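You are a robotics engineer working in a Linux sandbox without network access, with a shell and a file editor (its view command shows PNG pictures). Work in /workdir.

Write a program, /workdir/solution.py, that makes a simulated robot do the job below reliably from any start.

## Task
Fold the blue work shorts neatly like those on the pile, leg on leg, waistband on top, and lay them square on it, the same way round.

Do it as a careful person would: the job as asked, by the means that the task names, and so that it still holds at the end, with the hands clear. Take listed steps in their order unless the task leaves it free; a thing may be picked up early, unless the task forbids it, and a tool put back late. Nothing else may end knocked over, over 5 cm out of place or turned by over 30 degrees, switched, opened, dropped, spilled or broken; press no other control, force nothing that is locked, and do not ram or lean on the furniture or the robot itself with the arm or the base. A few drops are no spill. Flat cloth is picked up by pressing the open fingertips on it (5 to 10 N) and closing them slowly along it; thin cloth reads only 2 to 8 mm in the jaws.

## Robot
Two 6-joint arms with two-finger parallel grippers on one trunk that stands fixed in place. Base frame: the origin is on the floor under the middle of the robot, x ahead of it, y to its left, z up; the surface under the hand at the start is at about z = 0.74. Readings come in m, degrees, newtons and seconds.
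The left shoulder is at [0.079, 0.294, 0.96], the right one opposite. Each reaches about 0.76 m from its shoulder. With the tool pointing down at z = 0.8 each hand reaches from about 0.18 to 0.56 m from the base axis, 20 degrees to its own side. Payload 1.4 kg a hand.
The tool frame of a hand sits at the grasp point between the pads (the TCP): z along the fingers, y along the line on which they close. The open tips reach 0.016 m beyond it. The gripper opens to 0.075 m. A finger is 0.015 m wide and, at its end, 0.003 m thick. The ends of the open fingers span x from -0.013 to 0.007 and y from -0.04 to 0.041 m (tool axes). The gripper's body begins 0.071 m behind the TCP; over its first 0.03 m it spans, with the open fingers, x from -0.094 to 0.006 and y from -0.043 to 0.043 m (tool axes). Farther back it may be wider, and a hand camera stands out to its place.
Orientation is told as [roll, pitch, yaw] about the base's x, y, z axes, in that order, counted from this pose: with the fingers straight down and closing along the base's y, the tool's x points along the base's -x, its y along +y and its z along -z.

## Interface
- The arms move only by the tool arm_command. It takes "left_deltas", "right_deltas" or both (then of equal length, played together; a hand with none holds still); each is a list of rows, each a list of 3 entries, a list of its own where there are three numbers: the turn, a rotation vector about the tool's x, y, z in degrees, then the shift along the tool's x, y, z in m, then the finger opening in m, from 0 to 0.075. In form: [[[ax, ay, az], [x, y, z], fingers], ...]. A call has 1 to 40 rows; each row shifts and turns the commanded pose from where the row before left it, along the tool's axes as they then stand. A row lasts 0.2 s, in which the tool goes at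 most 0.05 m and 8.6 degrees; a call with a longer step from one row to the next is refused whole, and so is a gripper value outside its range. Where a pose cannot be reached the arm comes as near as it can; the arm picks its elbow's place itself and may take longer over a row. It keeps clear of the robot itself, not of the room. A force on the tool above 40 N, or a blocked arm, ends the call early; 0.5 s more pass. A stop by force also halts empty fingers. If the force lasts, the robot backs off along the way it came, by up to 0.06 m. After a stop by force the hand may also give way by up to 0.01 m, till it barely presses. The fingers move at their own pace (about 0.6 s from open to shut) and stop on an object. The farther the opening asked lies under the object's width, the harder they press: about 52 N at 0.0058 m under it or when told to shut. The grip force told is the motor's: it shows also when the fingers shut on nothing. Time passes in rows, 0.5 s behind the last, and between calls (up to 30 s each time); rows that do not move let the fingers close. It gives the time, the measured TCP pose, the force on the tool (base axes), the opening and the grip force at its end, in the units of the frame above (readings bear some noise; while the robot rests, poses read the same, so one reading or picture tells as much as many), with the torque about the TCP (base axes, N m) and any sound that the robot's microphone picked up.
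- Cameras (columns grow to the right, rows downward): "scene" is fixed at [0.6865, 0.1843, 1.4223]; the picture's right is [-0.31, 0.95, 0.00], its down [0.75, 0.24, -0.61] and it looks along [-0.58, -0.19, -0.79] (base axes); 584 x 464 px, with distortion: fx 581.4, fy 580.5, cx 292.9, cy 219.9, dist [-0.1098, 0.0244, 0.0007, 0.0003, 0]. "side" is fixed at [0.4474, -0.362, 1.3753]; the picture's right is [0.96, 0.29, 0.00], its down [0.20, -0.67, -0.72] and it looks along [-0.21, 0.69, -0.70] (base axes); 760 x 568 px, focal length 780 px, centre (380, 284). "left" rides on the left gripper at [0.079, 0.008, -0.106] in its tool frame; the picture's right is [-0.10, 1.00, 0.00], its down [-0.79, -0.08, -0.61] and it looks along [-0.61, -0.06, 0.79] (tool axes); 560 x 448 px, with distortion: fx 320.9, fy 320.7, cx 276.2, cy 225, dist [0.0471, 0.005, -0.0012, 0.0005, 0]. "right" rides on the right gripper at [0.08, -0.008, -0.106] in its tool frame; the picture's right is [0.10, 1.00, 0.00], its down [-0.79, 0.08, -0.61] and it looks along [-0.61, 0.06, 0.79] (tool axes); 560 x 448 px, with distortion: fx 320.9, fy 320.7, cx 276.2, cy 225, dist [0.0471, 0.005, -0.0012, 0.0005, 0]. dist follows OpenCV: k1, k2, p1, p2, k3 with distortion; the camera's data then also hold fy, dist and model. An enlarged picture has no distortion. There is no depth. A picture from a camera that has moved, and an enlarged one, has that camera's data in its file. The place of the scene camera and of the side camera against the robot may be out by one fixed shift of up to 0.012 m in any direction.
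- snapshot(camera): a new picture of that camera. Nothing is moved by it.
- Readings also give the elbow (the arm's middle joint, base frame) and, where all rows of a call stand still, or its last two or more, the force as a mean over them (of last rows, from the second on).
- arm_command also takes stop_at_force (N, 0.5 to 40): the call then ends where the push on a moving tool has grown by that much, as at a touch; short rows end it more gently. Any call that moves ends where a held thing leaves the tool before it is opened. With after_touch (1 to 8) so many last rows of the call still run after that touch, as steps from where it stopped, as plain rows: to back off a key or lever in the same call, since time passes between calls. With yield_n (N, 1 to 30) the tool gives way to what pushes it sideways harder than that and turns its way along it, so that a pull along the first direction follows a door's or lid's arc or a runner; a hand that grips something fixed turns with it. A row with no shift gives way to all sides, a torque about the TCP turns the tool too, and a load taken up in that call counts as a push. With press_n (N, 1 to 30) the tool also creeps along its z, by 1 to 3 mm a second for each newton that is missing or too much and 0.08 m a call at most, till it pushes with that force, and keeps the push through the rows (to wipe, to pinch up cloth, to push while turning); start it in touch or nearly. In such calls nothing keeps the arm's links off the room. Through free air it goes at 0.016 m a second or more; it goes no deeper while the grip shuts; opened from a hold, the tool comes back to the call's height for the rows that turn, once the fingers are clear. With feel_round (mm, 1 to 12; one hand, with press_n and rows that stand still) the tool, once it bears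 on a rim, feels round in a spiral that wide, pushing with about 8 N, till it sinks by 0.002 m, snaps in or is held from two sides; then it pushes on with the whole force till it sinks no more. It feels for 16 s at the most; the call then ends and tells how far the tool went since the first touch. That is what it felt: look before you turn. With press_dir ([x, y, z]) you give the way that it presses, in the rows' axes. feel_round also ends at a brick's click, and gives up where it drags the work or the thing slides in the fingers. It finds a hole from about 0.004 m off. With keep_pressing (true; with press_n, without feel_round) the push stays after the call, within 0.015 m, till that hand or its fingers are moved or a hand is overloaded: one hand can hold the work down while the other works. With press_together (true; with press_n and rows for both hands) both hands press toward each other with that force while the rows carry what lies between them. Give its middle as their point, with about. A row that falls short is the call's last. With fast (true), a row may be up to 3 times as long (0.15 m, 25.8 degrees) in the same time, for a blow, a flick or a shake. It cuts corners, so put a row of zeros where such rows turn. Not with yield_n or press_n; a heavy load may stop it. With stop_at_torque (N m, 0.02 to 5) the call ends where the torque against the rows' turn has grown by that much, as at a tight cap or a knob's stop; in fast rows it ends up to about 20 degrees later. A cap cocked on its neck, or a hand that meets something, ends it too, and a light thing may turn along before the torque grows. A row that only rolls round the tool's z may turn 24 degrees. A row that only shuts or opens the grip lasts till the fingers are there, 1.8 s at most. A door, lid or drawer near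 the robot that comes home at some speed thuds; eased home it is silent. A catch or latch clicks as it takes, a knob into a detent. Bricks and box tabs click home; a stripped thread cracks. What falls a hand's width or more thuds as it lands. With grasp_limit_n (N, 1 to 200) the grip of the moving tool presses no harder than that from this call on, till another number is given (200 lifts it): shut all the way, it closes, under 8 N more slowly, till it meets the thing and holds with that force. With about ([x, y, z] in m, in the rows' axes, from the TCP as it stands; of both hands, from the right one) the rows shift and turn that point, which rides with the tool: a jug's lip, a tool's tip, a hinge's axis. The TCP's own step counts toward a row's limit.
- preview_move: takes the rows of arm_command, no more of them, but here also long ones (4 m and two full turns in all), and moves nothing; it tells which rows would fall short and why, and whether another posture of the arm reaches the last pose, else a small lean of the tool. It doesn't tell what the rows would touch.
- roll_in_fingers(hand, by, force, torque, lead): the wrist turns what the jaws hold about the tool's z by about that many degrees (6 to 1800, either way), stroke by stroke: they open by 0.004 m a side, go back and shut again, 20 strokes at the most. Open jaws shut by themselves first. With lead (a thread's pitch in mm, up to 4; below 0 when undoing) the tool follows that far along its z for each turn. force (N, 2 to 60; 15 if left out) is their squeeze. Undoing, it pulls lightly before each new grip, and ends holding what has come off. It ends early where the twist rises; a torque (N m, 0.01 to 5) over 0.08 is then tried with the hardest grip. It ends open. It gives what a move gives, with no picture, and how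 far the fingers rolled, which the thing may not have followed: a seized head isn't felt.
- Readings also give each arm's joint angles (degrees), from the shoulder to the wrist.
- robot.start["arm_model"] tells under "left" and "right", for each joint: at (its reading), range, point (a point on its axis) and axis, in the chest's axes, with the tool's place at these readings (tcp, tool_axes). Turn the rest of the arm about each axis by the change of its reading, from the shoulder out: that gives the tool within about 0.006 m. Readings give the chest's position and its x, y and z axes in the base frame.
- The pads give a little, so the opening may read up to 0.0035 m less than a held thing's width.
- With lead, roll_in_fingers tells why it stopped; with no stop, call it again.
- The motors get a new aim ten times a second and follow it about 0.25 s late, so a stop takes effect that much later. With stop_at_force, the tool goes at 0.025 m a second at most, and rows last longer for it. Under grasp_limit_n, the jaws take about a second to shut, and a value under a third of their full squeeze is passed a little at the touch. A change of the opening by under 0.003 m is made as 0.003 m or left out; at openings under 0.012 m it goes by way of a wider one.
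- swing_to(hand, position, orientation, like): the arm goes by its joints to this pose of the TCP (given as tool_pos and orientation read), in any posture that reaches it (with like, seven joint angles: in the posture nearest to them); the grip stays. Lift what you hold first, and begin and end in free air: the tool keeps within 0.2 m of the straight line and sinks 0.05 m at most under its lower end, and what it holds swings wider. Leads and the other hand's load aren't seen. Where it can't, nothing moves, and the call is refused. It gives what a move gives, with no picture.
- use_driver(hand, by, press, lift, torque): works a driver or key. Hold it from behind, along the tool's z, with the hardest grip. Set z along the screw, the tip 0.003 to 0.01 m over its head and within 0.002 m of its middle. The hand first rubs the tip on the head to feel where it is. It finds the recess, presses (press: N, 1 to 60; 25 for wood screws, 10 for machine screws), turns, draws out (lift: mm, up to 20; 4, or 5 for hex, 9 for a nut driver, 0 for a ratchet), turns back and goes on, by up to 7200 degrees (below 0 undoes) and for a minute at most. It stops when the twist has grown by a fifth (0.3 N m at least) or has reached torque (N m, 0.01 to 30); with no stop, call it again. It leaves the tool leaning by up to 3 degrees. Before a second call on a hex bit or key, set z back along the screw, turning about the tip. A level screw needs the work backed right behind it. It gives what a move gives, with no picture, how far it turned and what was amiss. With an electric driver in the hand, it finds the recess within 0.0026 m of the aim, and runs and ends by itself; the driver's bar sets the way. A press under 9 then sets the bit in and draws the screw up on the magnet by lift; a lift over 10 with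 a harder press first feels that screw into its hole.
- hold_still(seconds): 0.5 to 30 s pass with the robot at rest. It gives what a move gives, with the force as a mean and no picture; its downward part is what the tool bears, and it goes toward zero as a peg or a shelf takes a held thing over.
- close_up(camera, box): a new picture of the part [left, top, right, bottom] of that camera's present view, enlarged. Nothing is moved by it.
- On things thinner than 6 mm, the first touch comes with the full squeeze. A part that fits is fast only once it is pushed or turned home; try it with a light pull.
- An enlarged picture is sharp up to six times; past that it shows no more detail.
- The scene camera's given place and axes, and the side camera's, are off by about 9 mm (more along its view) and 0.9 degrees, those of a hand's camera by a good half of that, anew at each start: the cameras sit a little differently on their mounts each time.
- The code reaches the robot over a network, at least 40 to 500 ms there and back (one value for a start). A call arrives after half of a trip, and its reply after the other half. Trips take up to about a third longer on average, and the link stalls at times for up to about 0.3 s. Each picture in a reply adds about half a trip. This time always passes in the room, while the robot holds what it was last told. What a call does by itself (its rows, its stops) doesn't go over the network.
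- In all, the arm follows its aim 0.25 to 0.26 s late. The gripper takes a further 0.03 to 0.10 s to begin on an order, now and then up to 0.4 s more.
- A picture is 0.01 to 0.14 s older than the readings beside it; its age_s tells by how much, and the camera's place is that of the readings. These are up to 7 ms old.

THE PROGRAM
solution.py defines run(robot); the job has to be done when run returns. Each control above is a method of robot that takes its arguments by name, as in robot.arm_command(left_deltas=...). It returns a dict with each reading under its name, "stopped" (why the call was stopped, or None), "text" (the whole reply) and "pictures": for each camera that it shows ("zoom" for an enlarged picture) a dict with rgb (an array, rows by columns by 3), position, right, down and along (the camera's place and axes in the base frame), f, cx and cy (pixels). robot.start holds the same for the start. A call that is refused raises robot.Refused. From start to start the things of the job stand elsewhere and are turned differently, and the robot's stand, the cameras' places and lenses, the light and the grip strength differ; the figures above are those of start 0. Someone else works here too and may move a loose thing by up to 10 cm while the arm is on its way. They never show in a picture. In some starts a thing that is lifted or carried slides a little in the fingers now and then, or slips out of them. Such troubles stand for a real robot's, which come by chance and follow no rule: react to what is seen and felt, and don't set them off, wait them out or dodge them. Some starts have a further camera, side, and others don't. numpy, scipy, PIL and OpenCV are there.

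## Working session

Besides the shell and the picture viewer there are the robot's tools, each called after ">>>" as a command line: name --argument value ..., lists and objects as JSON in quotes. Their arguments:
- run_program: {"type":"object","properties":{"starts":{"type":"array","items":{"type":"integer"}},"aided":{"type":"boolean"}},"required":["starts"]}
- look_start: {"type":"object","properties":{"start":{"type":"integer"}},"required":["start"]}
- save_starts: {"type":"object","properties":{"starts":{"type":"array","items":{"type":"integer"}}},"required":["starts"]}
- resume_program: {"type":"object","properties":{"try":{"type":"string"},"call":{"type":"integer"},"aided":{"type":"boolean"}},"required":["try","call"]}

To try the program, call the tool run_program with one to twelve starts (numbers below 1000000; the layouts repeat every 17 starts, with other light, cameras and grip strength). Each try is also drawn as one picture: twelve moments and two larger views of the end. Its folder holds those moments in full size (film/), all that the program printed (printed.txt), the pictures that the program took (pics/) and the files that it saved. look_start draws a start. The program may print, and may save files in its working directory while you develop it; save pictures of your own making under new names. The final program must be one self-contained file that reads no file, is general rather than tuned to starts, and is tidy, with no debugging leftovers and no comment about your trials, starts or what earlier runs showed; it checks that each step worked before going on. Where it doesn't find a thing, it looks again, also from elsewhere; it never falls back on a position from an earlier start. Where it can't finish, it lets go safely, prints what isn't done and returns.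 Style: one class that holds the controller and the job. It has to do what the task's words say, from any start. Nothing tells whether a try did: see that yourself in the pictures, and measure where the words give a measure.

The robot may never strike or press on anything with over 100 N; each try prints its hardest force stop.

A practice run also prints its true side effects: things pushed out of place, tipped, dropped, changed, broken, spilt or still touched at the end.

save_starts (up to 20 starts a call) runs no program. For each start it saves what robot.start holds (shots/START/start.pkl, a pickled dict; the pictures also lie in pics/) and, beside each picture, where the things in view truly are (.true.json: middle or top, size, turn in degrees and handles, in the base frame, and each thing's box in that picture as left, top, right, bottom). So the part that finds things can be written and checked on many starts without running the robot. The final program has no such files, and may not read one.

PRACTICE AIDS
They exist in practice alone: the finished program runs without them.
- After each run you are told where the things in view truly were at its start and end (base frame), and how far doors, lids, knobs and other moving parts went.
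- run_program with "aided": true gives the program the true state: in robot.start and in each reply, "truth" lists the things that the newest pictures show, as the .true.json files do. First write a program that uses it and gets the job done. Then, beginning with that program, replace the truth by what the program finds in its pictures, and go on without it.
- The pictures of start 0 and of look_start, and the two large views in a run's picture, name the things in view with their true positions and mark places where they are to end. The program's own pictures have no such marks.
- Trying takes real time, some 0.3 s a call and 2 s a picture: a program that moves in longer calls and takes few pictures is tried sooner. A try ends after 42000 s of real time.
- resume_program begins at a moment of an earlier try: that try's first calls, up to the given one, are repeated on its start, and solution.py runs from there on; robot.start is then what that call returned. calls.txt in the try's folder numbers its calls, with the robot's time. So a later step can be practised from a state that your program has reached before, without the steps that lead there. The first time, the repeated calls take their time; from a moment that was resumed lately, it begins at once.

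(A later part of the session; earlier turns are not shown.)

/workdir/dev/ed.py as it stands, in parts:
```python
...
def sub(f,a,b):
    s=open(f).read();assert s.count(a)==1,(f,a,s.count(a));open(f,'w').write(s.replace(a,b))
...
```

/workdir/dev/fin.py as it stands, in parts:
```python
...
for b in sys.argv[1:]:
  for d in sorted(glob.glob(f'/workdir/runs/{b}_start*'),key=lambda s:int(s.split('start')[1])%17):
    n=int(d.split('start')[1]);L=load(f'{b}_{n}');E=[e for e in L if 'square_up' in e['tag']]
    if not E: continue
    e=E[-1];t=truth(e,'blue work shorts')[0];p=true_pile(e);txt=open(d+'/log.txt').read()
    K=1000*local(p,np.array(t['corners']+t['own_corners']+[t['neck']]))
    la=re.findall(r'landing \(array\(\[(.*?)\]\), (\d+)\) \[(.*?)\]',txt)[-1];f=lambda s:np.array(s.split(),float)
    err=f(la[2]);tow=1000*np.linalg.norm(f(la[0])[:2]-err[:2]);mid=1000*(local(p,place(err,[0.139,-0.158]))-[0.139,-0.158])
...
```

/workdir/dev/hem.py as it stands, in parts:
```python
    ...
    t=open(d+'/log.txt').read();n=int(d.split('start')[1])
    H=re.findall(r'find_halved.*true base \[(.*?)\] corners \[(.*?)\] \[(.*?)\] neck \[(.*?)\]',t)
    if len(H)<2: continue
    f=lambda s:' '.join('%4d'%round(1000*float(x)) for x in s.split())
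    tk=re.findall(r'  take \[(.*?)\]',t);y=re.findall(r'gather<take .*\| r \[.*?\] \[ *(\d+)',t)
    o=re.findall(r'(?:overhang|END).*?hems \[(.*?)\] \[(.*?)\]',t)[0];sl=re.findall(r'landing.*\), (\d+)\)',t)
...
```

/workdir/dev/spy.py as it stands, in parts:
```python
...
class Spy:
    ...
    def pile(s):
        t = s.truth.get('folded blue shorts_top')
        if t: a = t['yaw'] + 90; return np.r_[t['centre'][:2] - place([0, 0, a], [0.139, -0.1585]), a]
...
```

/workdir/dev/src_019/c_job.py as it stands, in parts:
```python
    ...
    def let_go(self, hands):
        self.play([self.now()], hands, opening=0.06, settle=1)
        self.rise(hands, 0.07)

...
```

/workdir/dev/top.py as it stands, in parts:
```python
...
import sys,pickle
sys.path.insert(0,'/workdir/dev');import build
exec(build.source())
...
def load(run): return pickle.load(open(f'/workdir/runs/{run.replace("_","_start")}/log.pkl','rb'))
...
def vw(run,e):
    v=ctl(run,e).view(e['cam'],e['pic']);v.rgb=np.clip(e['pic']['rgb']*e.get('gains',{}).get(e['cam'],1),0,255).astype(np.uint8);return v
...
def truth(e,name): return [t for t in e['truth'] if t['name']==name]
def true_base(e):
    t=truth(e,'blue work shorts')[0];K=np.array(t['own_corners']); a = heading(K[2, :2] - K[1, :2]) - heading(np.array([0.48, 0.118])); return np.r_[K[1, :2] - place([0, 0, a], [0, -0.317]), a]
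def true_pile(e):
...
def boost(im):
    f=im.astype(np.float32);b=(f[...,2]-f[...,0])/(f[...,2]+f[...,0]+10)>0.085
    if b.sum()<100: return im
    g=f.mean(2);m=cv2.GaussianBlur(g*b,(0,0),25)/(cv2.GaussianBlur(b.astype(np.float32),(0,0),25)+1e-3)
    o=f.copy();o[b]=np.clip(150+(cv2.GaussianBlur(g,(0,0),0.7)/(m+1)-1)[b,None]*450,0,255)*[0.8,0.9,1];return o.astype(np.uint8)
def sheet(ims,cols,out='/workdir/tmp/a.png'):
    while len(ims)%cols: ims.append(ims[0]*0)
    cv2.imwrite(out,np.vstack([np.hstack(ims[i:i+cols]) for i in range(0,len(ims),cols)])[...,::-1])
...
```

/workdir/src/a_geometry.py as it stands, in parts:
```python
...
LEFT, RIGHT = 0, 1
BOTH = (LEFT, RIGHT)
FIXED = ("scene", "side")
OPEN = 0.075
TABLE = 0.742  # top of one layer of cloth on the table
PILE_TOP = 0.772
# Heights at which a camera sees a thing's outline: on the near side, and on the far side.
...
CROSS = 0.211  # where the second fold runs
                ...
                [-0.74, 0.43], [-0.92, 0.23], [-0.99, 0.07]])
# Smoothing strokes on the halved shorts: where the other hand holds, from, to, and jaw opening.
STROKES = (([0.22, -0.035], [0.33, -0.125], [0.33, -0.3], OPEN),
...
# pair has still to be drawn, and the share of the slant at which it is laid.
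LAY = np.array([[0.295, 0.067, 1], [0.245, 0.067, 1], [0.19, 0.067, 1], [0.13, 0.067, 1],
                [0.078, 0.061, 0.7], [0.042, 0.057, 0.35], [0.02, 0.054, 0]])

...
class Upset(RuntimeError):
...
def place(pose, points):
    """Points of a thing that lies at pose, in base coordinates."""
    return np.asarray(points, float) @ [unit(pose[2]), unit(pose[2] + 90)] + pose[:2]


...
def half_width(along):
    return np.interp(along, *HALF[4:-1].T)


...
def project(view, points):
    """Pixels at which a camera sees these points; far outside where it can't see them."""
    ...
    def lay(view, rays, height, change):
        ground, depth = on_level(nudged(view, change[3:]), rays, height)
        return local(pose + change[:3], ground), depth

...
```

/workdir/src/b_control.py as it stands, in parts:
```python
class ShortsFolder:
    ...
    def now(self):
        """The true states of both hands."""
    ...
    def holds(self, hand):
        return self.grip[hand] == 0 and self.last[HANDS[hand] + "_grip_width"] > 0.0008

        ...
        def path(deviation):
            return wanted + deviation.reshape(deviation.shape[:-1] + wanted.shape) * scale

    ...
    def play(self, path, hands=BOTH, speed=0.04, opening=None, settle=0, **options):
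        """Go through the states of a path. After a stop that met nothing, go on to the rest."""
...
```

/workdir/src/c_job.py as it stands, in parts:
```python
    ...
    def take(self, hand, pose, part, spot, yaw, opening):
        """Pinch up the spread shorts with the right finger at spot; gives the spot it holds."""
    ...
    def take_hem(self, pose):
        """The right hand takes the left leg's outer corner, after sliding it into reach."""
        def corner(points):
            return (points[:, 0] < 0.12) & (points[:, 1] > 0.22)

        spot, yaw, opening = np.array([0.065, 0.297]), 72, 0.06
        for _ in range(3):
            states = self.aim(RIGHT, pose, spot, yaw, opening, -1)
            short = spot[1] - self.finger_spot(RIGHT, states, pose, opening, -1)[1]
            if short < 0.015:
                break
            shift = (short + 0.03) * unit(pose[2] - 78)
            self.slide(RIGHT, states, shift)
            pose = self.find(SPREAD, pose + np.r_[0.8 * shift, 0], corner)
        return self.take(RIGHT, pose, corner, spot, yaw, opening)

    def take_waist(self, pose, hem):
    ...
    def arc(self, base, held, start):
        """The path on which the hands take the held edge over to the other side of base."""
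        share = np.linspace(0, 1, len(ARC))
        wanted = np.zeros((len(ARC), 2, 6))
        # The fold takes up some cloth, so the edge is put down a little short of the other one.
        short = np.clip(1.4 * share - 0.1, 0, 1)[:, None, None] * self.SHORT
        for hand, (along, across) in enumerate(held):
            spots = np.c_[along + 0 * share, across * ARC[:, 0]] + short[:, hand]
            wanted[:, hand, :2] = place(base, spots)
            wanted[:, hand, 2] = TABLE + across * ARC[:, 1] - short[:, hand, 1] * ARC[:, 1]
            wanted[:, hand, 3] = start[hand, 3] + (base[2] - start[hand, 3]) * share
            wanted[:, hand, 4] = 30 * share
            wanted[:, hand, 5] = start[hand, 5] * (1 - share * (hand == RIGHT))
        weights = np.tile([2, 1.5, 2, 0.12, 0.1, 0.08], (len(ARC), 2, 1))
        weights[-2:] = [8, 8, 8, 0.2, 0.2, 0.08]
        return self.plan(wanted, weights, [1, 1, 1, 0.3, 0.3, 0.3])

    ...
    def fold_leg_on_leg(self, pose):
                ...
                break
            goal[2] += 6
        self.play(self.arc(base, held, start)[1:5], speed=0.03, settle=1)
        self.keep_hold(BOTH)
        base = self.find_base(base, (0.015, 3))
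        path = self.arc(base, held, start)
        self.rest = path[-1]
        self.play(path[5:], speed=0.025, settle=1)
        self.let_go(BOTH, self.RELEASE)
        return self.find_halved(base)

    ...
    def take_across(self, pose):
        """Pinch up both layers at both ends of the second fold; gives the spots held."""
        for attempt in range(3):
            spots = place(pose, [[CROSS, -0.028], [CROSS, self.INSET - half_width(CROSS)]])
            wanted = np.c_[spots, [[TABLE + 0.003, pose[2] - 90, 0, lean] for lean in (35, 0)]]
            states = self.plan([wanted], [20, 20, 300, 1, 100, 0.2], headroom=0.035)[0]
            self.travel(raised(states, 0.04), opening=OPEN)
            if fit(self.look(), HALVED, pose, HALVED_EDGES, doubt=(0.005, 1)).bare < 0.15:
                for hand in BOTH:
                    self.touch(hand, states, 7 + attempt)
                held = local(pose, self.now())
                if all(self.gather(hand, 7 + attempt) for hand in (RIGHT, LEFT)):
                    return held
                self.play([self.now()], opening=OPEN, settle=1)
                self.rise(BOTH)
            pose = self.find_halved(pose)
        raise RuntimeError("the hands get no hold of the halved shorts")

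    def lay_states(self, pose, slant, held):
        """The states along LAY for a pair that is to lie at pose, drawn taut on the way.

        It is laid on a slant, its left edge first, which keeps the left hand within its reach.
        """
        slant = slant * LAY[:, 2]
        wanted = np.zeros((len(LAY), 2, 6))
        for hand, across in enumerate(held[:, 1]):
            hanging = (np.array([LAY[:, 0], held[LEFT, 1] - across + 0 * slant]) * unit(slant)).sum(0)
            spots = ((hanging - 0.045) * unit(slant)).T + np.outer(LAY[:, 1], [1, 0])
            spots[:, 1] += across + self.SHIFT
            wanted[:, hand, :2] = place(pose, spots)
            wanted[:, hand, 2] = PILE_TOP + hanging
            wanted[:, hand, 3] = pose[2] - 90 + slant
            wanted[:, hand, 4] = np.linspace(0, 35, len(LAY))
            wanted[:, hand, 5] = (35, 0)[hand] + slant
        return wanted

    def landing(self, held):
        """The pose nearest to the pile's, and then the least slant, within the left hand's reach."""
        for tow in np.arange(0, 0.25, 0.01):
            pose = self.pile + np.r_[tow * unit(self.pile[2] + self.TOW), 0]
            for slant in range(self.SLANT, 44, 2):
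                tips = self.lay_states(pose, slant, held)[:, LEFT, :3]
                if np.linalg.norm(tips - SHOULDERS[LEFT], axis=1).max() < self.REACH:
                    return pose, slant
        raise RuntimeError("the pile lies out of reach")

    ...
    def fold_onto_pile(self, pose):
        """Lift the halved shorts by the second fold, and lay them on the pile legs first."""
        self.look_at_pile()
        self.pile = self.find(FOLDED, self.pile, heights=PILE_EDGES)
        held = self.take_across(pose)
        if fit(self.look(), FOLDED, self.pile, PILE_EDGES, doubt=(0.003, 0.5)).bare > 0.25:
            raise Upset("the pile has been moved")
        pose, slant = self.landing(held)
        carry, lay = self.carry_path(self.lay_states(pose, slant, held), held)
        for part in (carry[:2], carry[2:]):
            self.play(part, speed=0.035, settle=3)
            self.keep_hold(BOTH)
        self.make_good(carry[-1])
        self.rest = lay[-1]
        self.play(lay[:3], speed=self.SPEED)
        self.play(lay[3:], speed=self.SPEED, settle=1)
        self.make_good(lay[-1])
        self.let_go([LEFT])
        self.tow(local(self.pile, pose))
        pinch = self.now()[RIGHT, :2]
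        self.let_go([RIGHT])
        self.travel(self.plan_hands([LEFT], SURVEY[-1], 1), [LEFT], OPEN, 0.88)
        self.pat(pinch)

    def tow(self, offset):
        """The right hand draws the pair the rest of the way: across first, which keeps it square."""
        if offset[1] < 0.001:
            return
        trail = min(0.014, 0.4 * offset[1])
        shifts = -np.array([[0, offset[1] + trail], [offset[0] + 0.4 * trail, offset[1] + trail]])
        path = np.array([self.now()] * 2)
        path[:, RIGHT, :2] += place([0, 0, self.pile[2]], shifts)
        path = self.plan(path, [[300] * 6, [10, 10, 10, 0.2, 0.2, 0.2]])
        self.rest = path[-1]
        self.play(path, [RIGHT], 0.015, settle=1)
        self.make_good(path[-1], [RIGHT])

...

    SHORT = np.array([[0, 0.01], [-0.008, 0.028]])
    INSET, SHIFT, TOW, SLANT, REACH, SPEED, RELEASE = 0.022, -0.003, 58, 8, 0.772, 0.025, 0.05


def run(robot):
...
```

```bash
cd /workdir; sed -i "s/np.array(s.split(),float)/np.array(s.replace(',',' ').split(),float)/" dev/fin.py; OMP_NUM_THREADS=1 python3 dev/fin.py 019 023 024
```

```text
ideal centre [ 116. -143.]
019 103 L1  sl 28 tow 131 pileerr  -1  -1 -0.9 | c  16   3 | near   9 far   3 left  -7 right   5 neck  -2  -7 hem   9 top 28 oh  4. 25. 13. -4.
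019 104 L2  sl 18 tow   0 pileerr   0   9 -1.7 | c   7   6 | near   7 far  16 left   7 right -12 neck  -0  -1 hem  -4 top 39 oh 11. 11. -0.  8.
019 105 L3  sl 12 tow   0 pileerr  -4  -1 -1.3 | c   6   4 | near   6 far   0 left   2 right  -1 neck  -5  -1 hem -13 top 31 oh  8.  6. -5.  2.
019 123 L4  sl 42 tow 159 pileerr  -6   0 -1.5 | c  24  -3 | near  13 far  13 left -10 right -13 neck  13 -19 hem   3 top 30 oh  6. 22. 13. -4.
019 140 L4  sl 42 tow 209 pileerr  -6   4 -1.3 | c  28  -9 | near  19 far  23 left -14 right   3 neck  23 -42 hem   9 top 32 oh  3. 33. 31. -5.
019 108 L6  sl 14 tow   0 pileerr  -3   4 -1.9 | c  10   2 | near  -4 far   7 left  -4 right  -4 neck   7 -12 hem  14 top 39 oh  4. 20.  4.  7.
019 109 L7  sl  8 tow   0 pileerr  -3  -0 -1.3 | c  19  -2 | near  21 far  16 left -11 right -15 neck   6 -11 hem  -3 top 32 oh  5. 14. 11. -2.
019 113 L11 sl 28 tow   0 pileerr   1   3 -1.3 | c   6   2 | near   3 far   5 left   5 right -16 neck  -8  -1 hem  -3 top 32 oh 6. 3. 9. 6.
019 132 L13 sl 32 tow 140 pileerr  -1   0 -1.8 | c  17  -3 | near  14 far   9 left -10 right   2 neck   4 -15 hem   7 top 32 oh  4. 20. 13. -4.
019 115 L13 sl 38 tow 231 pileerr  -2  -2 -1.7 | c  25  -5 | near   3 far  17 left  -8 right  -7 neck  17 -38 hem   8 top 41 oh  7. 27. 24. -5.
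023 205 L1  sl 26 tow  80 pileerr  -1   1 -0.8 | c  -0   6 | near  -0 far  -6 left   0 right  -5 neck -17   0 hem  -5 top 29 oh  5.  1.  0. 17.
023 223 L2  sl 18 tow   0 pileerr  -3   3 -1.5 | c   1  15 | near   4 far   6 left  15 right  -4 neck -12   1 hem   7 top 31 oh 17. 10.  5. 17.
023 224 L3  sl 10 tow   0 pileerr  -7   2 -1.3 | c   1  16 | near -12 far   4 left  11 right  -2 neck  -6  11 hem -23 top 39 oh 12.  3. -2.  9.
023 106 L4  sl 38 tow 131 pileerr  -3   2 -1.9 | c   7  18 | near   8 far   3 left   5 right  18 neck -13   4 hem   7 top 33 oh  8. 16. -3. 10.
023 210 L6  sl 14 tow   0 pileerr   7   6 -1.3 | c  11  10 | near  13 far   3 left   5 right   0 neck  -5   5 hem  11 top 31 oh 10. 14.  2. 12.
023 213 L9  sl  8 tow   0 pileerr  -7   3 -2.0 | c   5   4 | near   1 far   1 left  -2 right  -2 neck -13  -2 hem   1 top 41 oh  2.  9. -1. 12.
023 215 L11 sl 30 tow   0 pileerr   1   7 -0.9 | c   2   7 | near  -9 far  -5 left   3 right  -4 neck -10  -1 hem  -8 top 30 oh  5. -4.  4. 11.
023 216 L12 sl 24 tow  20 pileerr  -5  -4 -1.7 | c  -0  19 | near  -1 far   4 left  18 right  -1 neck   4   3 hem -50 top 41 oh  13.   8. -11.  11.
023 114 L12 sl 22 tow  20 pileerr  -6  -2 -2.0 | c   5  17 | near  -3 far   4 left  14 right   7 neck   4  -5 hem -12 top 30 oh 14.  8. -2.  9.
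023 200 L13 sl 36 tow 140 pileerr  -2   1 -1.8 | c  11  14 | near  11 far  -1 left   0 right  38 neck -10  -8 hem  13 top 33 oh  5. 37. 17.  6.
023 237 L16 sl 16 tow   0 pileerr  -9   4 -2.1 | c   0   8 | near  -0 far   2 left   1 right  -1 neck -12  -3 hem   0 top 35 oh  5. 14.  8. 11.
023 254 L16 sl 14 tow   0 pileerr  -6   5 -1.9 | c  -6  13 | near  -3 far  -4 left  11 right  -2 neck -14   5 hem -31 top 39 oh 12. -0.  5. 13.
024 206 L2  sl 18 tow   0 pileerr  -1   7 -1.3 | c  -0   0 | near  22 far   0 left -11 right  -9 neck   0 -17 hem  -5 top 42 oh  4.  2. 13. 17.
024 207 L3  sl 10 tow   0 pileerr  -5   4 -1.6 | c  -1  10 | near   2 far -11 left   2 right  -1 neck -11  -0 hem -22 top 36 oh  5. -2. -2.  9.
024 242 L4  sl 36 tow 130 pileerr  -5   2 -1.4 | c   9  -7 | near  -6 far  -0 left -10 right -14 neck  -6 -24 hem -12 top 31 oh  5.  9. 21. -1.
024 225 L4  sl 38 tow 141 pileerr  -4   2 -1.2 | c  10  -4 | near  -6 far   8 left -10 right  -4 neck  -5 -19 hem  -9 top 30 oh  6. 11. 16. -1.
024 208 L4  sl 36 tow 140 pileerr  -3   5 -1.2 | c  13  -0 | near   8 far  -2 left  -8 right  16 neck  -2 -21 hem  -2 top 32 oh  5. 20. 17. -5.
024 230 L9  sl  8 tow   0 pileerr  -2   3 -2.0 | c  11   1 | near  14 far   1 left   2 right  -6 neck -14   1 hem  14 top 36 oh  6. 21.  9.  7.
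024 232 L11 sl 26 tow   0 pileerr  -1   6 -1.2 | c   4   6 | near  -3 far  12 left  12 right  -2 neck -10   1 hem -12 top 33 oh 16.  1. 12. 12.
024 234 L13 sl 32 tow 140 pileerr   1   1 -1.6 | c  14  -5 | near   5 far   3 left -15 right -16 neck   0 -19 hem  -6 top 32 oh  7. 13. 11. -3.
024 217 L13 sl 32 tow 150 pileerr   3   1 -1.6 | c  19  -2 | near   8 far   4 left -10 right -13 neck   3 -19 hem  -1 top 31 oh  6. 20. 15. -5.
024 251 L13 sl 30 tow 131 pileerr   2   3 -1.4 | c  12  -9 | near   3 far   0 left -10 right -20 neck  -4 -23 hem  -7 top 35 oh  6. 12. 14. -3.
024 219 L15 sl 16 tow   0 pileerr -10   7 -1.5 | c  -5  -0 | near   1 far -14 left  -4 right -11 neck -15  -9 hem -27 top 39 oh  3.  1.  9. 10.
024 220 L16 sl 14 tow   0 pileerr  -5   6 -1.9 | c  -7   3 | near -13 far -11 left  -3 right -13 neck -11  -8 hem -35 top 36 oh  3.  1.  8. 12.
```

```bash
cd /workdir; cat > dev/obl.py <<'E'
"""enlarged oblique crops around a true corner"""
import sys
sys.path.insert(0,'/workdir/dev')
from top import *
batch,starts,tag,cam,k,which,half=sys.argv[1:8];ims=[]
for s in starts.split(','):
    run=batch+'_'+s;E=[e for e in load(run) if tag in e['tag'] and e['cam']==cam]
    if not E: continue
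    e=E[int(k)];v=vw(run,e);t=truth(e,'blue work shorts')[0];K=np.array(t['own_corners']+[t['neck'],t['centre']])
    P=project(v,K);c=P[int(which)];h=int(half);z=390/(2*h)
    M=np.array([[z,0,195-z*c[0]],[0,z,195-z*c[1]]]);im=np.ascontiguousarray(boost(cv2.warpAffine(v.rgb,M,(390,390),flags=cv2.INTER_CUBIC)))
    for i,p in enumerate(P[:5]): cv2.circle(im,tuple(np.round(M@np.r_[p,1]).astype(int).tolist()),2,[(255,0,0),(0,255,0),(0,255,0),(255,0,0),(255,255,0)][i],-1)
    cv2.putText(im,f"{run} z{K[:4,2]} {t['top_z']}",(4,14),0,0.42,(255,0,255),1,cv2.LINE_AA);ims.append(im)
sheet(ims,4)
E
OMP_NUM_THREADS=1 python3 dev/obl.py 024 206,207,219,220,230,225,217,234 find_halved right 1 3 70; cp tmp/a.png tmp/b.png;  OMP_NUM_THREADS=1 python3 dev/obl.py 024 206,207,219,220,230,225,217,234 square_up right -1 3 70; python3 -c "
import cv2,numpy as np
cv2.imwrite('/workdir/tmp/a.png',cv2.resize(np.vstack([cv2.imread('/workdir/tmp/b.png'),cv2.imread('/workdir/tmp/a.png')]),None,fx=.8,fy=.8,interpolation=cv2.INTER_AREA))"
```

```text
(no output)
```

View /workdir/tmp/a.png

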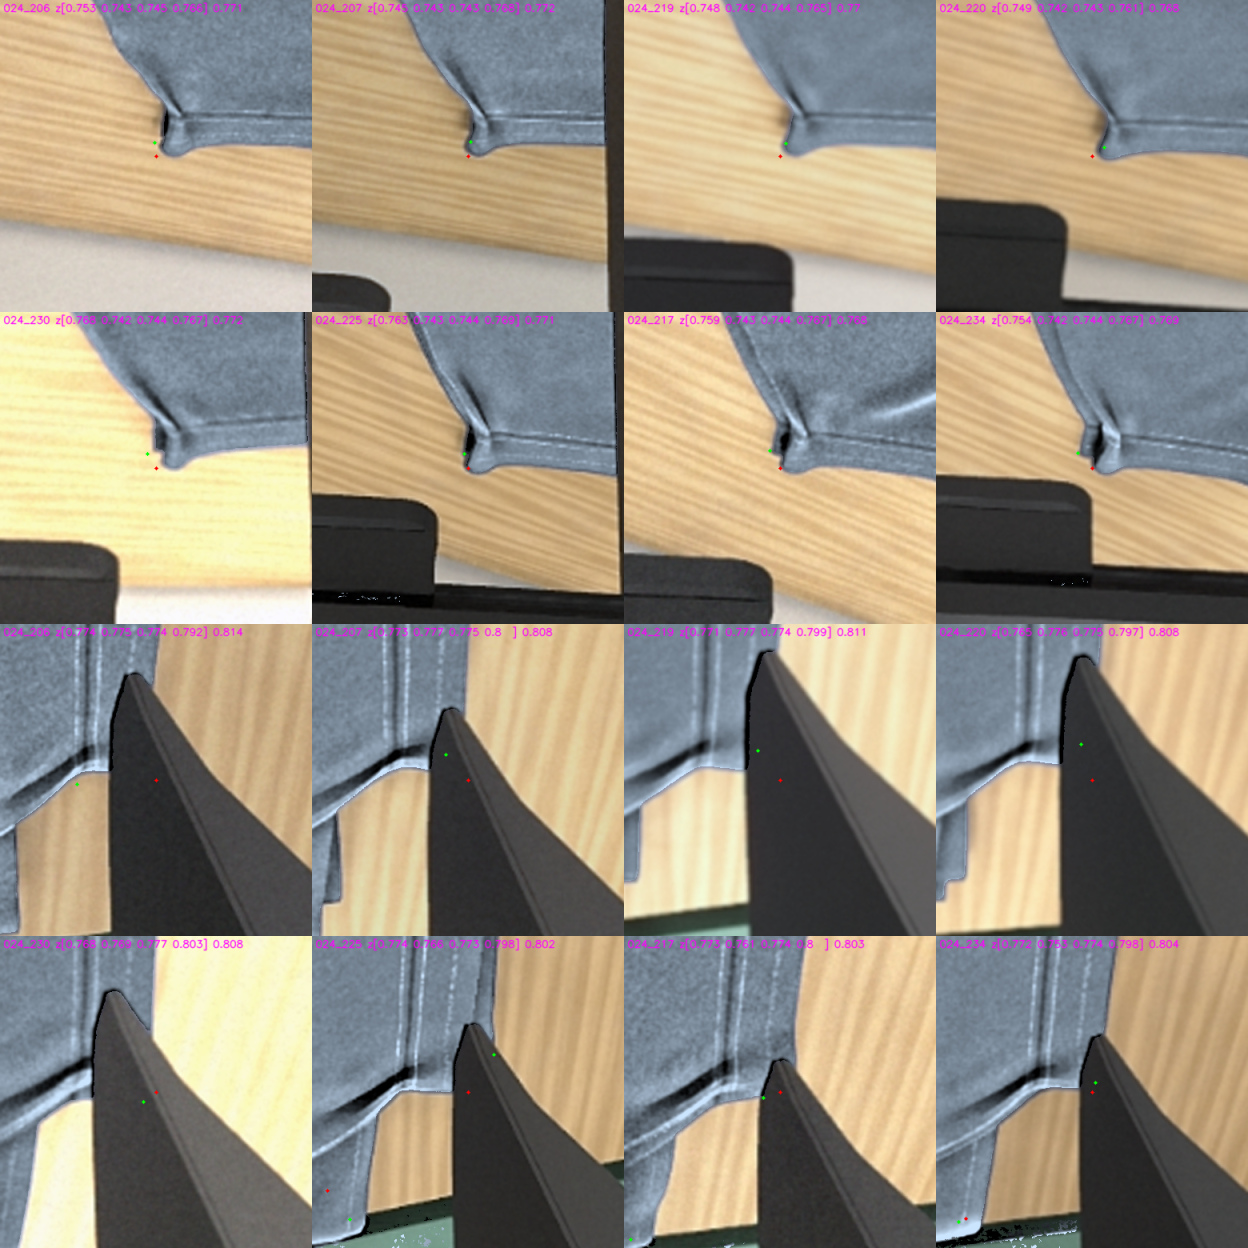

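```bash
cd /workdir; OMP_NUM_THREADS=1 python3 dev/obl.py 024 206,207,219,220 take_waist left 0 3 110; cp tmp/a.png tmp/b.png;  OMP_NUM_THREADS=1 python3 dev/obl.py 024 206,207,219,220 find_base left 1 3 150; cp tmp/a.png tmp/c.png; OMP_NUM_THREADS=1 python3 dev/obl.py 024 206,207,219,220 find_halved left 0 3 60; python3 -c "
import cv2,numpy as np
cv2.imwrite('/workdir/tmp/a.png',cv2.resize(np.vstack([cv2.imread('/workdir/tmp/'+n+'.png') for n in 'bca']),None,fx=.9,fy=.9,interpolation=cv2.INTER_AREA))"; ls runs | sed 's/_start.*//' | uniq -c | tr '\n' ' '; grep -n "WAIST\b" dev/src_01*/a_geometry.py | head; grep -n "0\.4[0-9]*, *0\.1[0-9]*" dev/e*.py dev/lib*.py dev/core.py dev/stage.py | cut -c1-160 | head -20
```

```text
      1 002       1 003       3 004      12 006       1 007       6 008      12 009       1 010       1 011      12 012       6 013      12 015      12 016      12 017      12 019      12 023      12 024 dev/src_017/a_geometry.py:34:WAIST = np.array([0.43, 0.172])  # where the left hand takes the waist's edge
dev/src_019/a_geometry.py:34:WAIST = np.array([0.43, 0.172])  # where the left hand takes the waist's edge
dev/e6.py:14:        S=np.array([[0.44,0.135,ZT+0.004,-75,0,25],[0.48,-0.045,ZT+0.004,-75,0,-10]])
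dev/lib1.py:108:MODEL={'left': {'at': [17.15, 14.93, 0.0, 93.77, 71.06, 89.73, 16.86], 'range': [[-148.0, 173.0], [-88.0, 118.0], [0.0, 0.0], [2.0, 175.0], [-88
```

View /workdir/tmp/a.png

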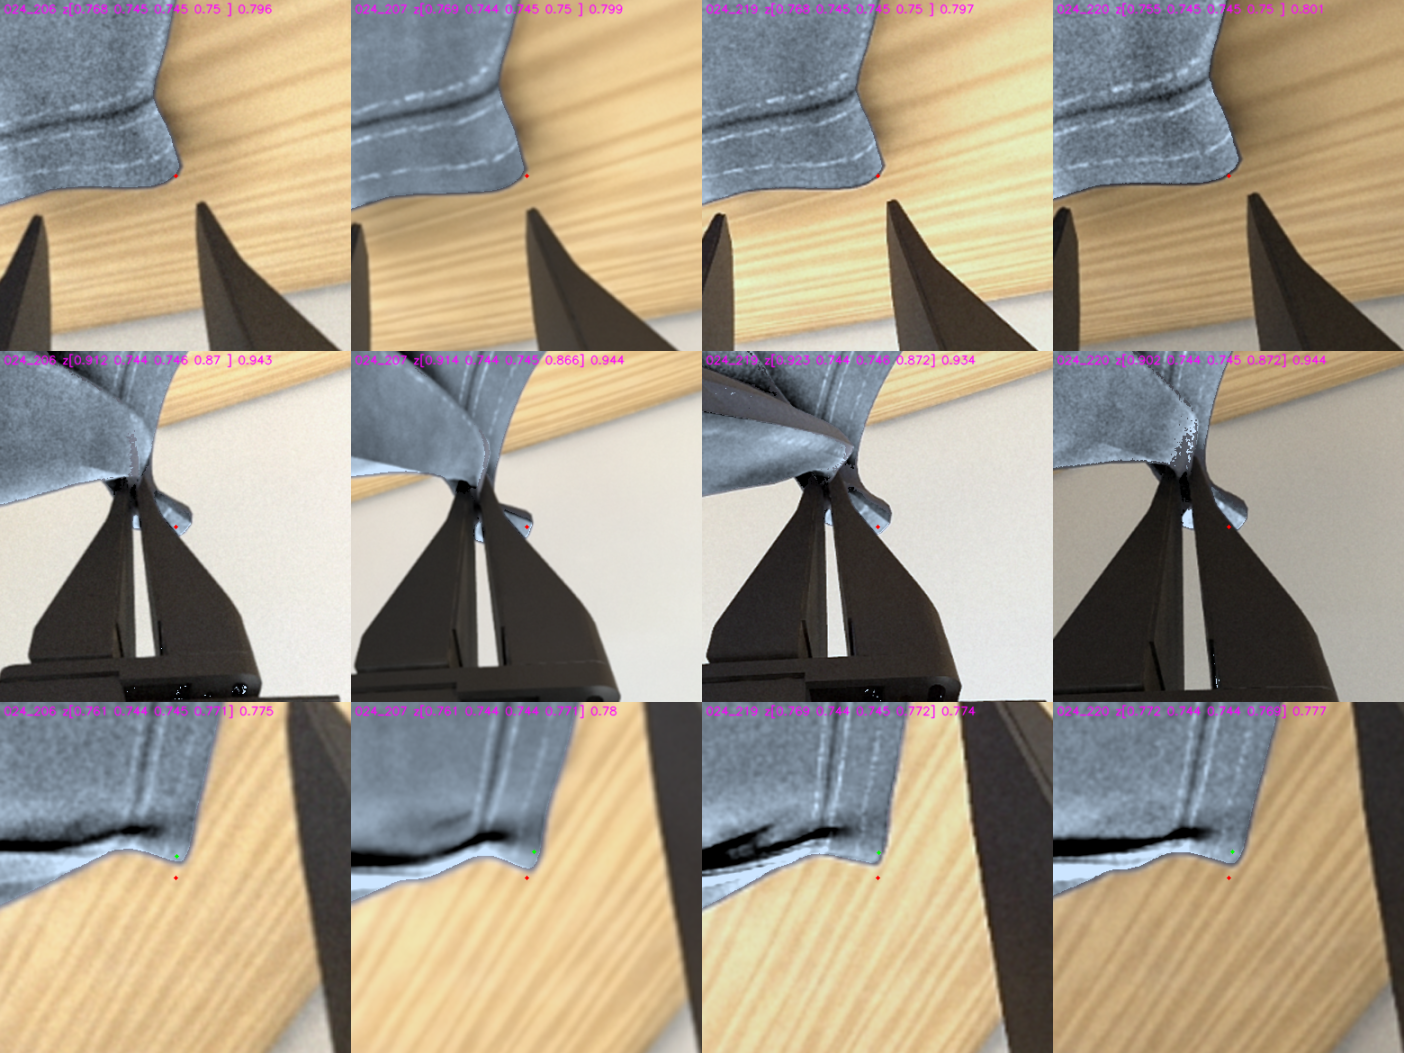

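```bash
cd /workdir; OMP_NUM_THREADS=1 python3 dev/top.py h 0.0016 6 024 206,207,219,220,230,232,225,217,208 find_halved:right:0 find_halved:right:1
```

```text
(no output)
```

View /workdir/tmp/a.png

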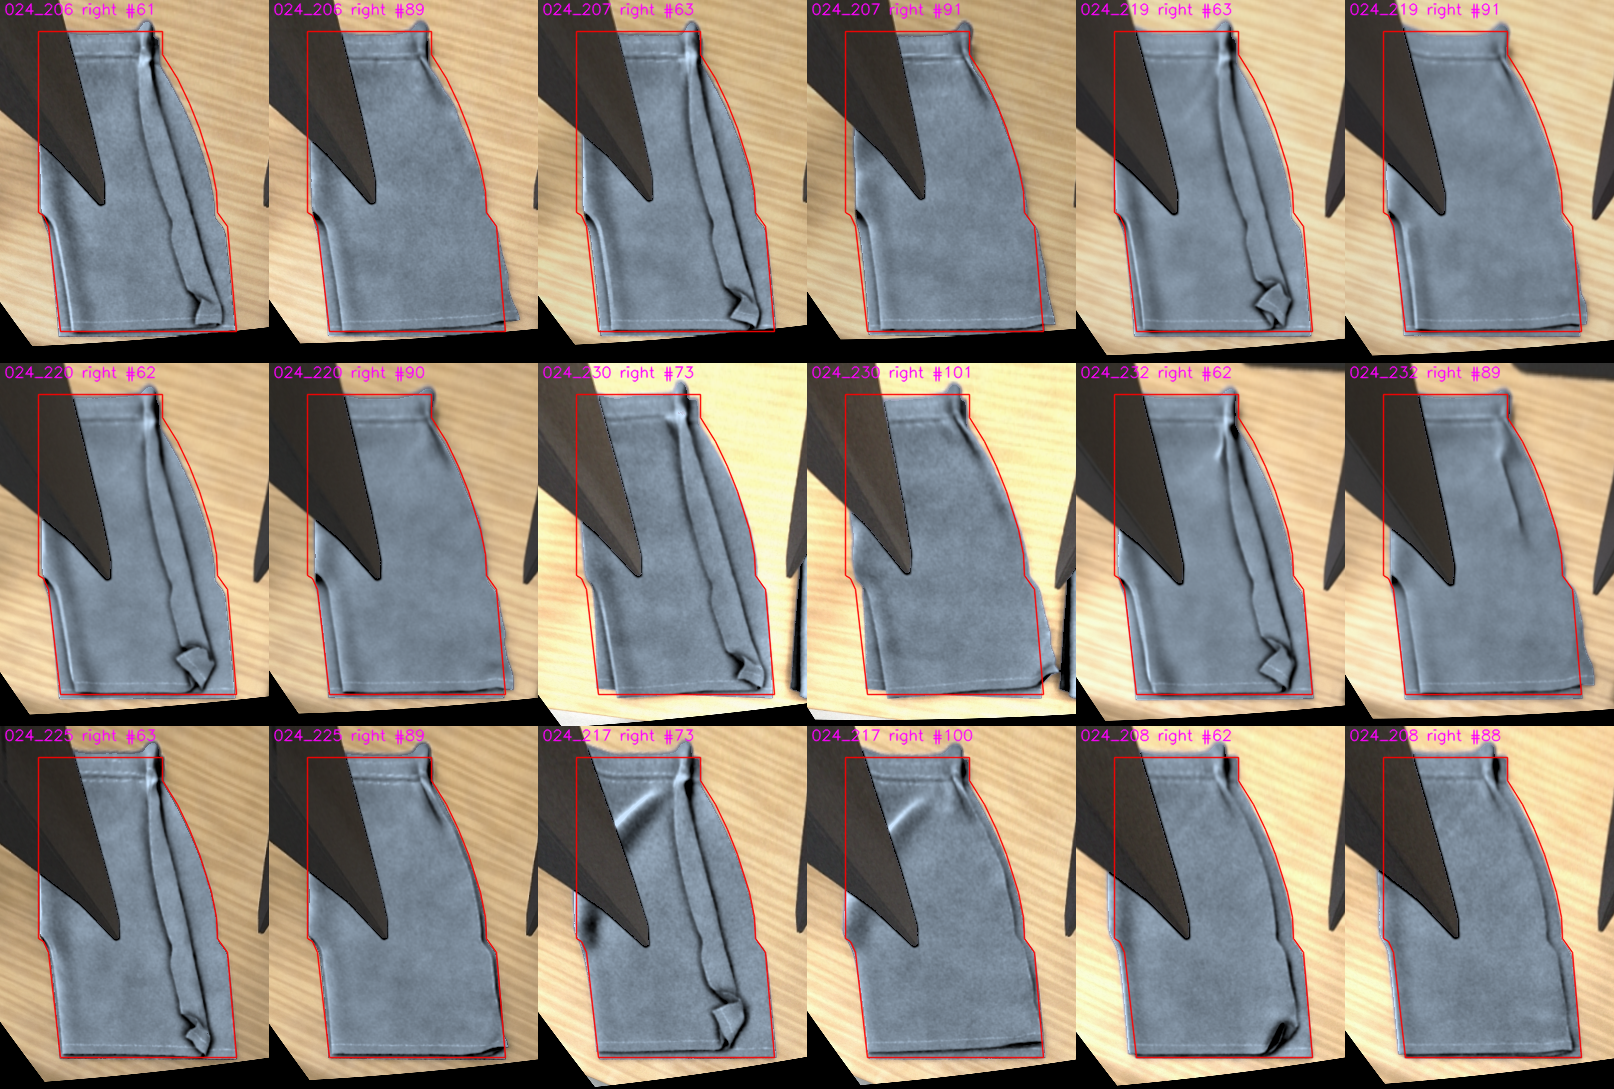

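```bash
cd /workdir; cat > dev/hem2.py <<'E'
import sys,re,glob,numpy as np
rows=[]
for b in sys.argv[1:]:
  for d in sorted(glob.glob(f'runs/{b}_start*'),key=lambda s:int(s.split('start')[1])%17):
    t=open(d+'/log.txt').read();n=int(d.split('start')[1])
    H=re.findall(r'find_halved.*true base \[(.*?)\] corners \[(.*?)\] \[(.*?)\] neck \[(.*?)\]',t)
    if len(H)<2: continue
    f=lambda s:np.array(s.split(),float)
    tk=re.findall(r'  take \[(.*?)\]',t);y=re.findall(r'gather<take .*\| r \[(.*?)\] \[(.*?)\]',t)[0]
    fb=re.findall(r'find_base\S* \[(.*?)\] from.*true base \[(.*?)\]',t)[-1];ft=re.findall(r'take<take_hem \[(.*?)\] from.*true base \[(.*?)\]',t)[-1]
    last=re.findall(r'fold_leg_on_leg<run t.*\| r \[(.*?)\] \[(.*?)\]',t)[-1]
    def loc(p,q):
        a=np.radians(p[2]);d=q[:2]-p[:2];return np.array([d@[np.cos(a),np.sin(a)],d@[-np.sin(a),np.cos(a)]])
    pick=loc(f(ft[1]),f(y[0]));put=loc(f(fb[1]),f(last[0]))
    r=[n%17,f(y[1])[0],f(y[1])[2],f(H[0][0])[2],*1000*f(tk[0]),*1000*pick,*1000*put,1000*f(last[0])[2],*f(last[1]),*1000*f(H[-1][1]),1000*f(H[0][3])[1],1000*f(H[-1][3])[1]];rows.append(r)
print('L yaw lean ang | take | pick(true frame) | put(true frame) z yaw lean lean | corner | neck0 neck1')
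for r in sorted(rows,key=lambda r:r[15]): print(' '.join('%4.0f'%x for x in r))
R=np.array(rows);print(np.round([np.corrcoef(R[:,i],R[:,15])[0,1] for i in range(R.shape[1])],2))
E
python3 dev/hem2.py 019 023 024
```

```text
L yaw lean ang | take | pick(true frame) | put(true frame) z yaw lean lean | corner | neck0 neck1
  16   82   33   16   82  295   76  309   67 -261  761   16   31    3   15 -343  -13  -16
   3   78   36   15   68  302   61  314   49 -273  760   15   30    0   17 -340  -11  -22
   9   97   35    7   66  302   40  213   64 -273  761   12   31    4   37 -340   -4   -8
  16   83   33   15   83  296   78  310   69 -264  761   15   31    2   16 -339  -13  -17
   2   76   36   14   74  301   69  318   66 -262  761   16   31    4   22 -338   -6  -11
   9   95   36   15   67  302   41  215   51 -268  763   14   30    2   29 -336  -10  -14
  11   77   37   15   89  302   83  315   81 -266  759   16   31    6   21 -336  -10  -20
   6   98   38   19   69  299   38  223   48 -265  761   19   31    0   29 -334   -3   -3
   2   76   36   15   73  299   71  318   62 -267  761   16   30    1   20 -333   -9  -15
   3   75   36   14   69  301   72  318   62 -269  760   15   31    3   17 -333   -7  -15
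  16   82   33   15   80  295   72  312   72 -257  761   17   31    5   13 -331   -6  -20
   2   76   37   15   75  302   72  321   60 -267  761   15   31    1   26 -329   -7  -16
  11   75   35   16   87  297   81  306   77 -266  761   16   30    3   20 -329   -8  -14
  15   79   34   15   84  299   78  318   73 -262  761   16   31    5   19 -326   -7  -16
  11   77   36   14   89  299   87  314   81 -263  761   14   30    3   21 -325   -5   -7
  12   71   27   19   64  299   60  308   44 -273  762   19   30    0   21 -320   -4   -5
   4   71   12   22   66  296   63  310   56 -262  760   22   31    2   15 -318   -7   -9
   4   71   11   21   66  296   63  307   56 -263  761   21   30    1   16 -317   -6   -7
  13   72   10   23   73  293   75  305   66 -256  758   23   31    1   15 -317   -3   -5
  13   72   10   24   71  292   74  301   56 -260  760   24   31   -1    7 -316  -10  -11
   4   71   13   21   64  294   60  309   46 -260  759   21   30   -0   19 -314   -6   -6
  13   73    9   24   71  293   75  299   51 -259  759   23   31   -1   15 -314   -7   -9
  13   72    9   23   73  292   71  300   67 -258  760   23   30    1   12 -312   -3   -4
  13   72    9   23   86  290   82  295   83 -256  758   24   30    1   23 -312   -4   -5
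   7   80   29    6   85  287   64  192   70 -253  759    7   31    2    8 -309   -2   -5
   1   71   11   21   75  296   65  303   56 -261  760   21   31   -0    7 -309   -4   -4
   3   78   36   16   67  300   62  313   44 -273  760   16   31    1   11 -309   -3   -5
  12   72   27   19   63  297   60  309   41 -271  760   18   30   -1   17 -308   -4   -3
   1   71   10   21   77  294   67  298   62 -261  760   21   31    0   13 -304   -2   -2
   4   72   11   21   68  295   63  306   55 -258  760   21   31   -1   10 -304   -2   -4
   4   71   11   21   68  294   64  307   63 -259  759   21   30    1   10 -300   -2   -2
   4   71   12   22   66  295   62  308   49 -259  760   20   31   -1    7 -299   -3   -3
   6   83   38   19   64  294   44  242   59 -261  761   20   30    0   10 -297   -5   -4
  13   72    9   23   75  292   74  302   63 -257  759   24   31    0   23 -285   -2   -4
[-0.15 -0.54 -0.67  0.57 -0.26 -0.64 -0.04  0.01 -0.24  0.49 -0.48  0.56
 -0.06 -0.61 -0.53  1.    0.71  0.77]
```

```bash
cd /workdir; cp -r src dev/src_024; cat dev/ed.py; python3 - <<'E'
import sys;sys.path.insert(0,'dev');from ed import *
sub(G,"""LAY = np.array([[0.295, 0.067, 1], [0.245, 0.067, 1], [0.19, 0.067, 1], [0.13, 0.067, 1],
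                [0.078, 0.061, 0.7], [0.042, 0.057, 0.35], [0.02, 0.054, 0]])""",
"""LAY = np.array([[0.295, 0.071, 1], [0.245, 0.071, 1], [0.19, 0.071, 1], [0.13, 0.071, 1],
                [0.078, 0.065, 0.7], [0.042, 0.061, 0.35], [0.02, 0.058, 0]])""")
sub(G,"""# Smoothing strokes on""","""# The fold takes up some cloth, so each hand puts its edge down this far short of the other one.
SHORT = np.array([[0, 0.01], [-0.012, 0.016]])
# Smoothing strokes on""")
sub(G,"""OPEN = 0.075
""","""OPEN = 0.075
REACH = 0.772  # of the fingertips from the shoulder
""")
sub(J,"""        return self.take(RIGHT, pose, corner, spot, yaw, opening)
""","""        held = self.take(RIGHT, pose, corner, spot, yaw, opening)
        # The more the hand leans, the farther from the edge it holds.
        return held - [0, 0.0006 * self.now()[RIGHT, 5]]
""")
sub(J,"""        # The fold takes up some cloth, so the edge is put down a little short of the other one.
        short = np.clip(1.4 * share - 0.1, 0, 1)[:, None, None] * self.SHORT""","""        short = np.clip(1.4 * share - 0.1, 0, 1)[:, None, None] * SHORT""")
sub(J,"self.let_go(BOTH, self.RELEASE)","self.let_go(BOTH, 0.05)")
sub(J,"self.INSET - half_width(CROSS)","0.022 - half_width(CROSS)")
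sub(J,"across + self.SHIFT","across - 0.003")
sub(J,"self.pile[2] + self.TOW","self.pile[2] + 58")
sub(J,"range(self.SLANT, 44, 2)","range(8, 44, 2)")
sub(J,"< self.REACH","< REACH")
sub(J,"""        self.play(lay[:3], speed=self.SPEED)
        self.play(lay[3:], speed=self.SPEED, settle=1)""","""        self.play(lay[:3], speed=0.016)
        self.play(lay[3:], speed=0.016, settle=1)""")
sub(J,"""        trail = min(0.014, 0.4 * offset[1])
        shifts = -np.array([[0, offset[1] + trail], [offset[0] + 0.4 * trail, offset[1] + trail]])
        path = np.array([self.now()] * 2)
        path[:, RIGHT, :2] += place([0, 0, self.pile[2]], shifts)
""","""        # The cloth trails a little behind the hand.
        way = offset + min(0.009, 0.4 * offset[1]) * np.array([1.3, 1])
        path = np.array([self.now()] * 2)
        path[:, RIGHT, :2] -= place([0, 0, self.pile[2]], [[0, way[1]], way])
""")
sub(J,"""
    SHORT = np.array([[0, 0.01], [-0.008, 0.028]])
    INSET, SHIFT, TOW, SLANT, REACH, SPEED, RELEASE = 0.022, -0.003, 58, 8, 0.772, 0.025, 0.05
""","")
E
tail -22 src/c_job.py; awk 'length>100{print FILENAME": "FNR": "length}' src/*.py; cat dev/dry.sh; ls shots | tr '\n' ' '
```

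```text
G,C,J='/workdir/src/a_geometry.py','/workdir/src/b_control.py','/workdir/src/c_job.py'
def sub(f,a,b):
    s=open(f).read();assert s.count(a)==1,(f,a,s.count(a));open(f,'w').write(s.replace(a,b))
def between(f,a,b,new):
    s=open(f).read();i=s.index(a);j=s.index(b,i);open(f,'w').write(s[:i]+new+s[j:])
            self.put_down()
        except (RuntimeError, self.robot.Refused):
            still = [[[0, 0, 0], [0, 0, 0], OPEN]]
            self.robot.arm_command(left_deltas=still, right_deltas=still)

    def run(self):
        task = "finding the shorts"
        try:
            pose = self.survey()
            task = "folding them leg on leg"
            pose = self.persist(self.fold_leg_on_leg, pose, lambda near: self.find(SPREAD, near))
            pose = self.smooth_edge(pose)
            task = "folding them across and laying them square on the pile"
            self.persist(self.fold_onto_pile, pose, self.find_halved)
            self.square_up()
        except (RuntimeError, ValueError, self.robot.Refused) as trouble:
            print(f"Not done, from this step on: {task} ({trouble}).")
            self.give_up()


def run(robot):
    ShortsFolder(robot).run()
src/b_control.py: 153: 102
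src/c_job.py: 256: 102
src/c_job.py: 267: 101
src/c_job.py: 323: 101
cd /workdir; (OMP_NUM_THREADS=1 python3 dev/fake3.py ${1:-0 2 4 6 8 10 12 14 16} > tmp/o1 2>&1 & OMP_NUM_THREADS=1 python3 dev/fake3.py ${2:-1 3 5 7 9 11 13 15} > tmp/o2 2>&1; wait; cat tmp/o1 tmp/o2 | grep -v "None$" | sed 's/tip err.*//' | cut -c1-150 | tr '\n' ' ' | sed 's/ \([0-9]* cpu\)/\n\1/g;s/  */ /g'; echo)
0 1 10 103 104 105 106 108 109 11 113 114 115 12 123 13 132 14 140 15 16 17 2 200 201 202 203 204 205 206 207 208 209 210 211 212 213 214 215 216 217 218 219 22 220 221 222 223 224 225 226 227 228 229 230 231 232 233 234 235 236 237 238 239 24 240 241 242 243 244 245 246 247 248 249 250 251 252 253 254 255 256 257 258 259 3 34 39 4 41 5 51 56 58 6 7 8 9 
```

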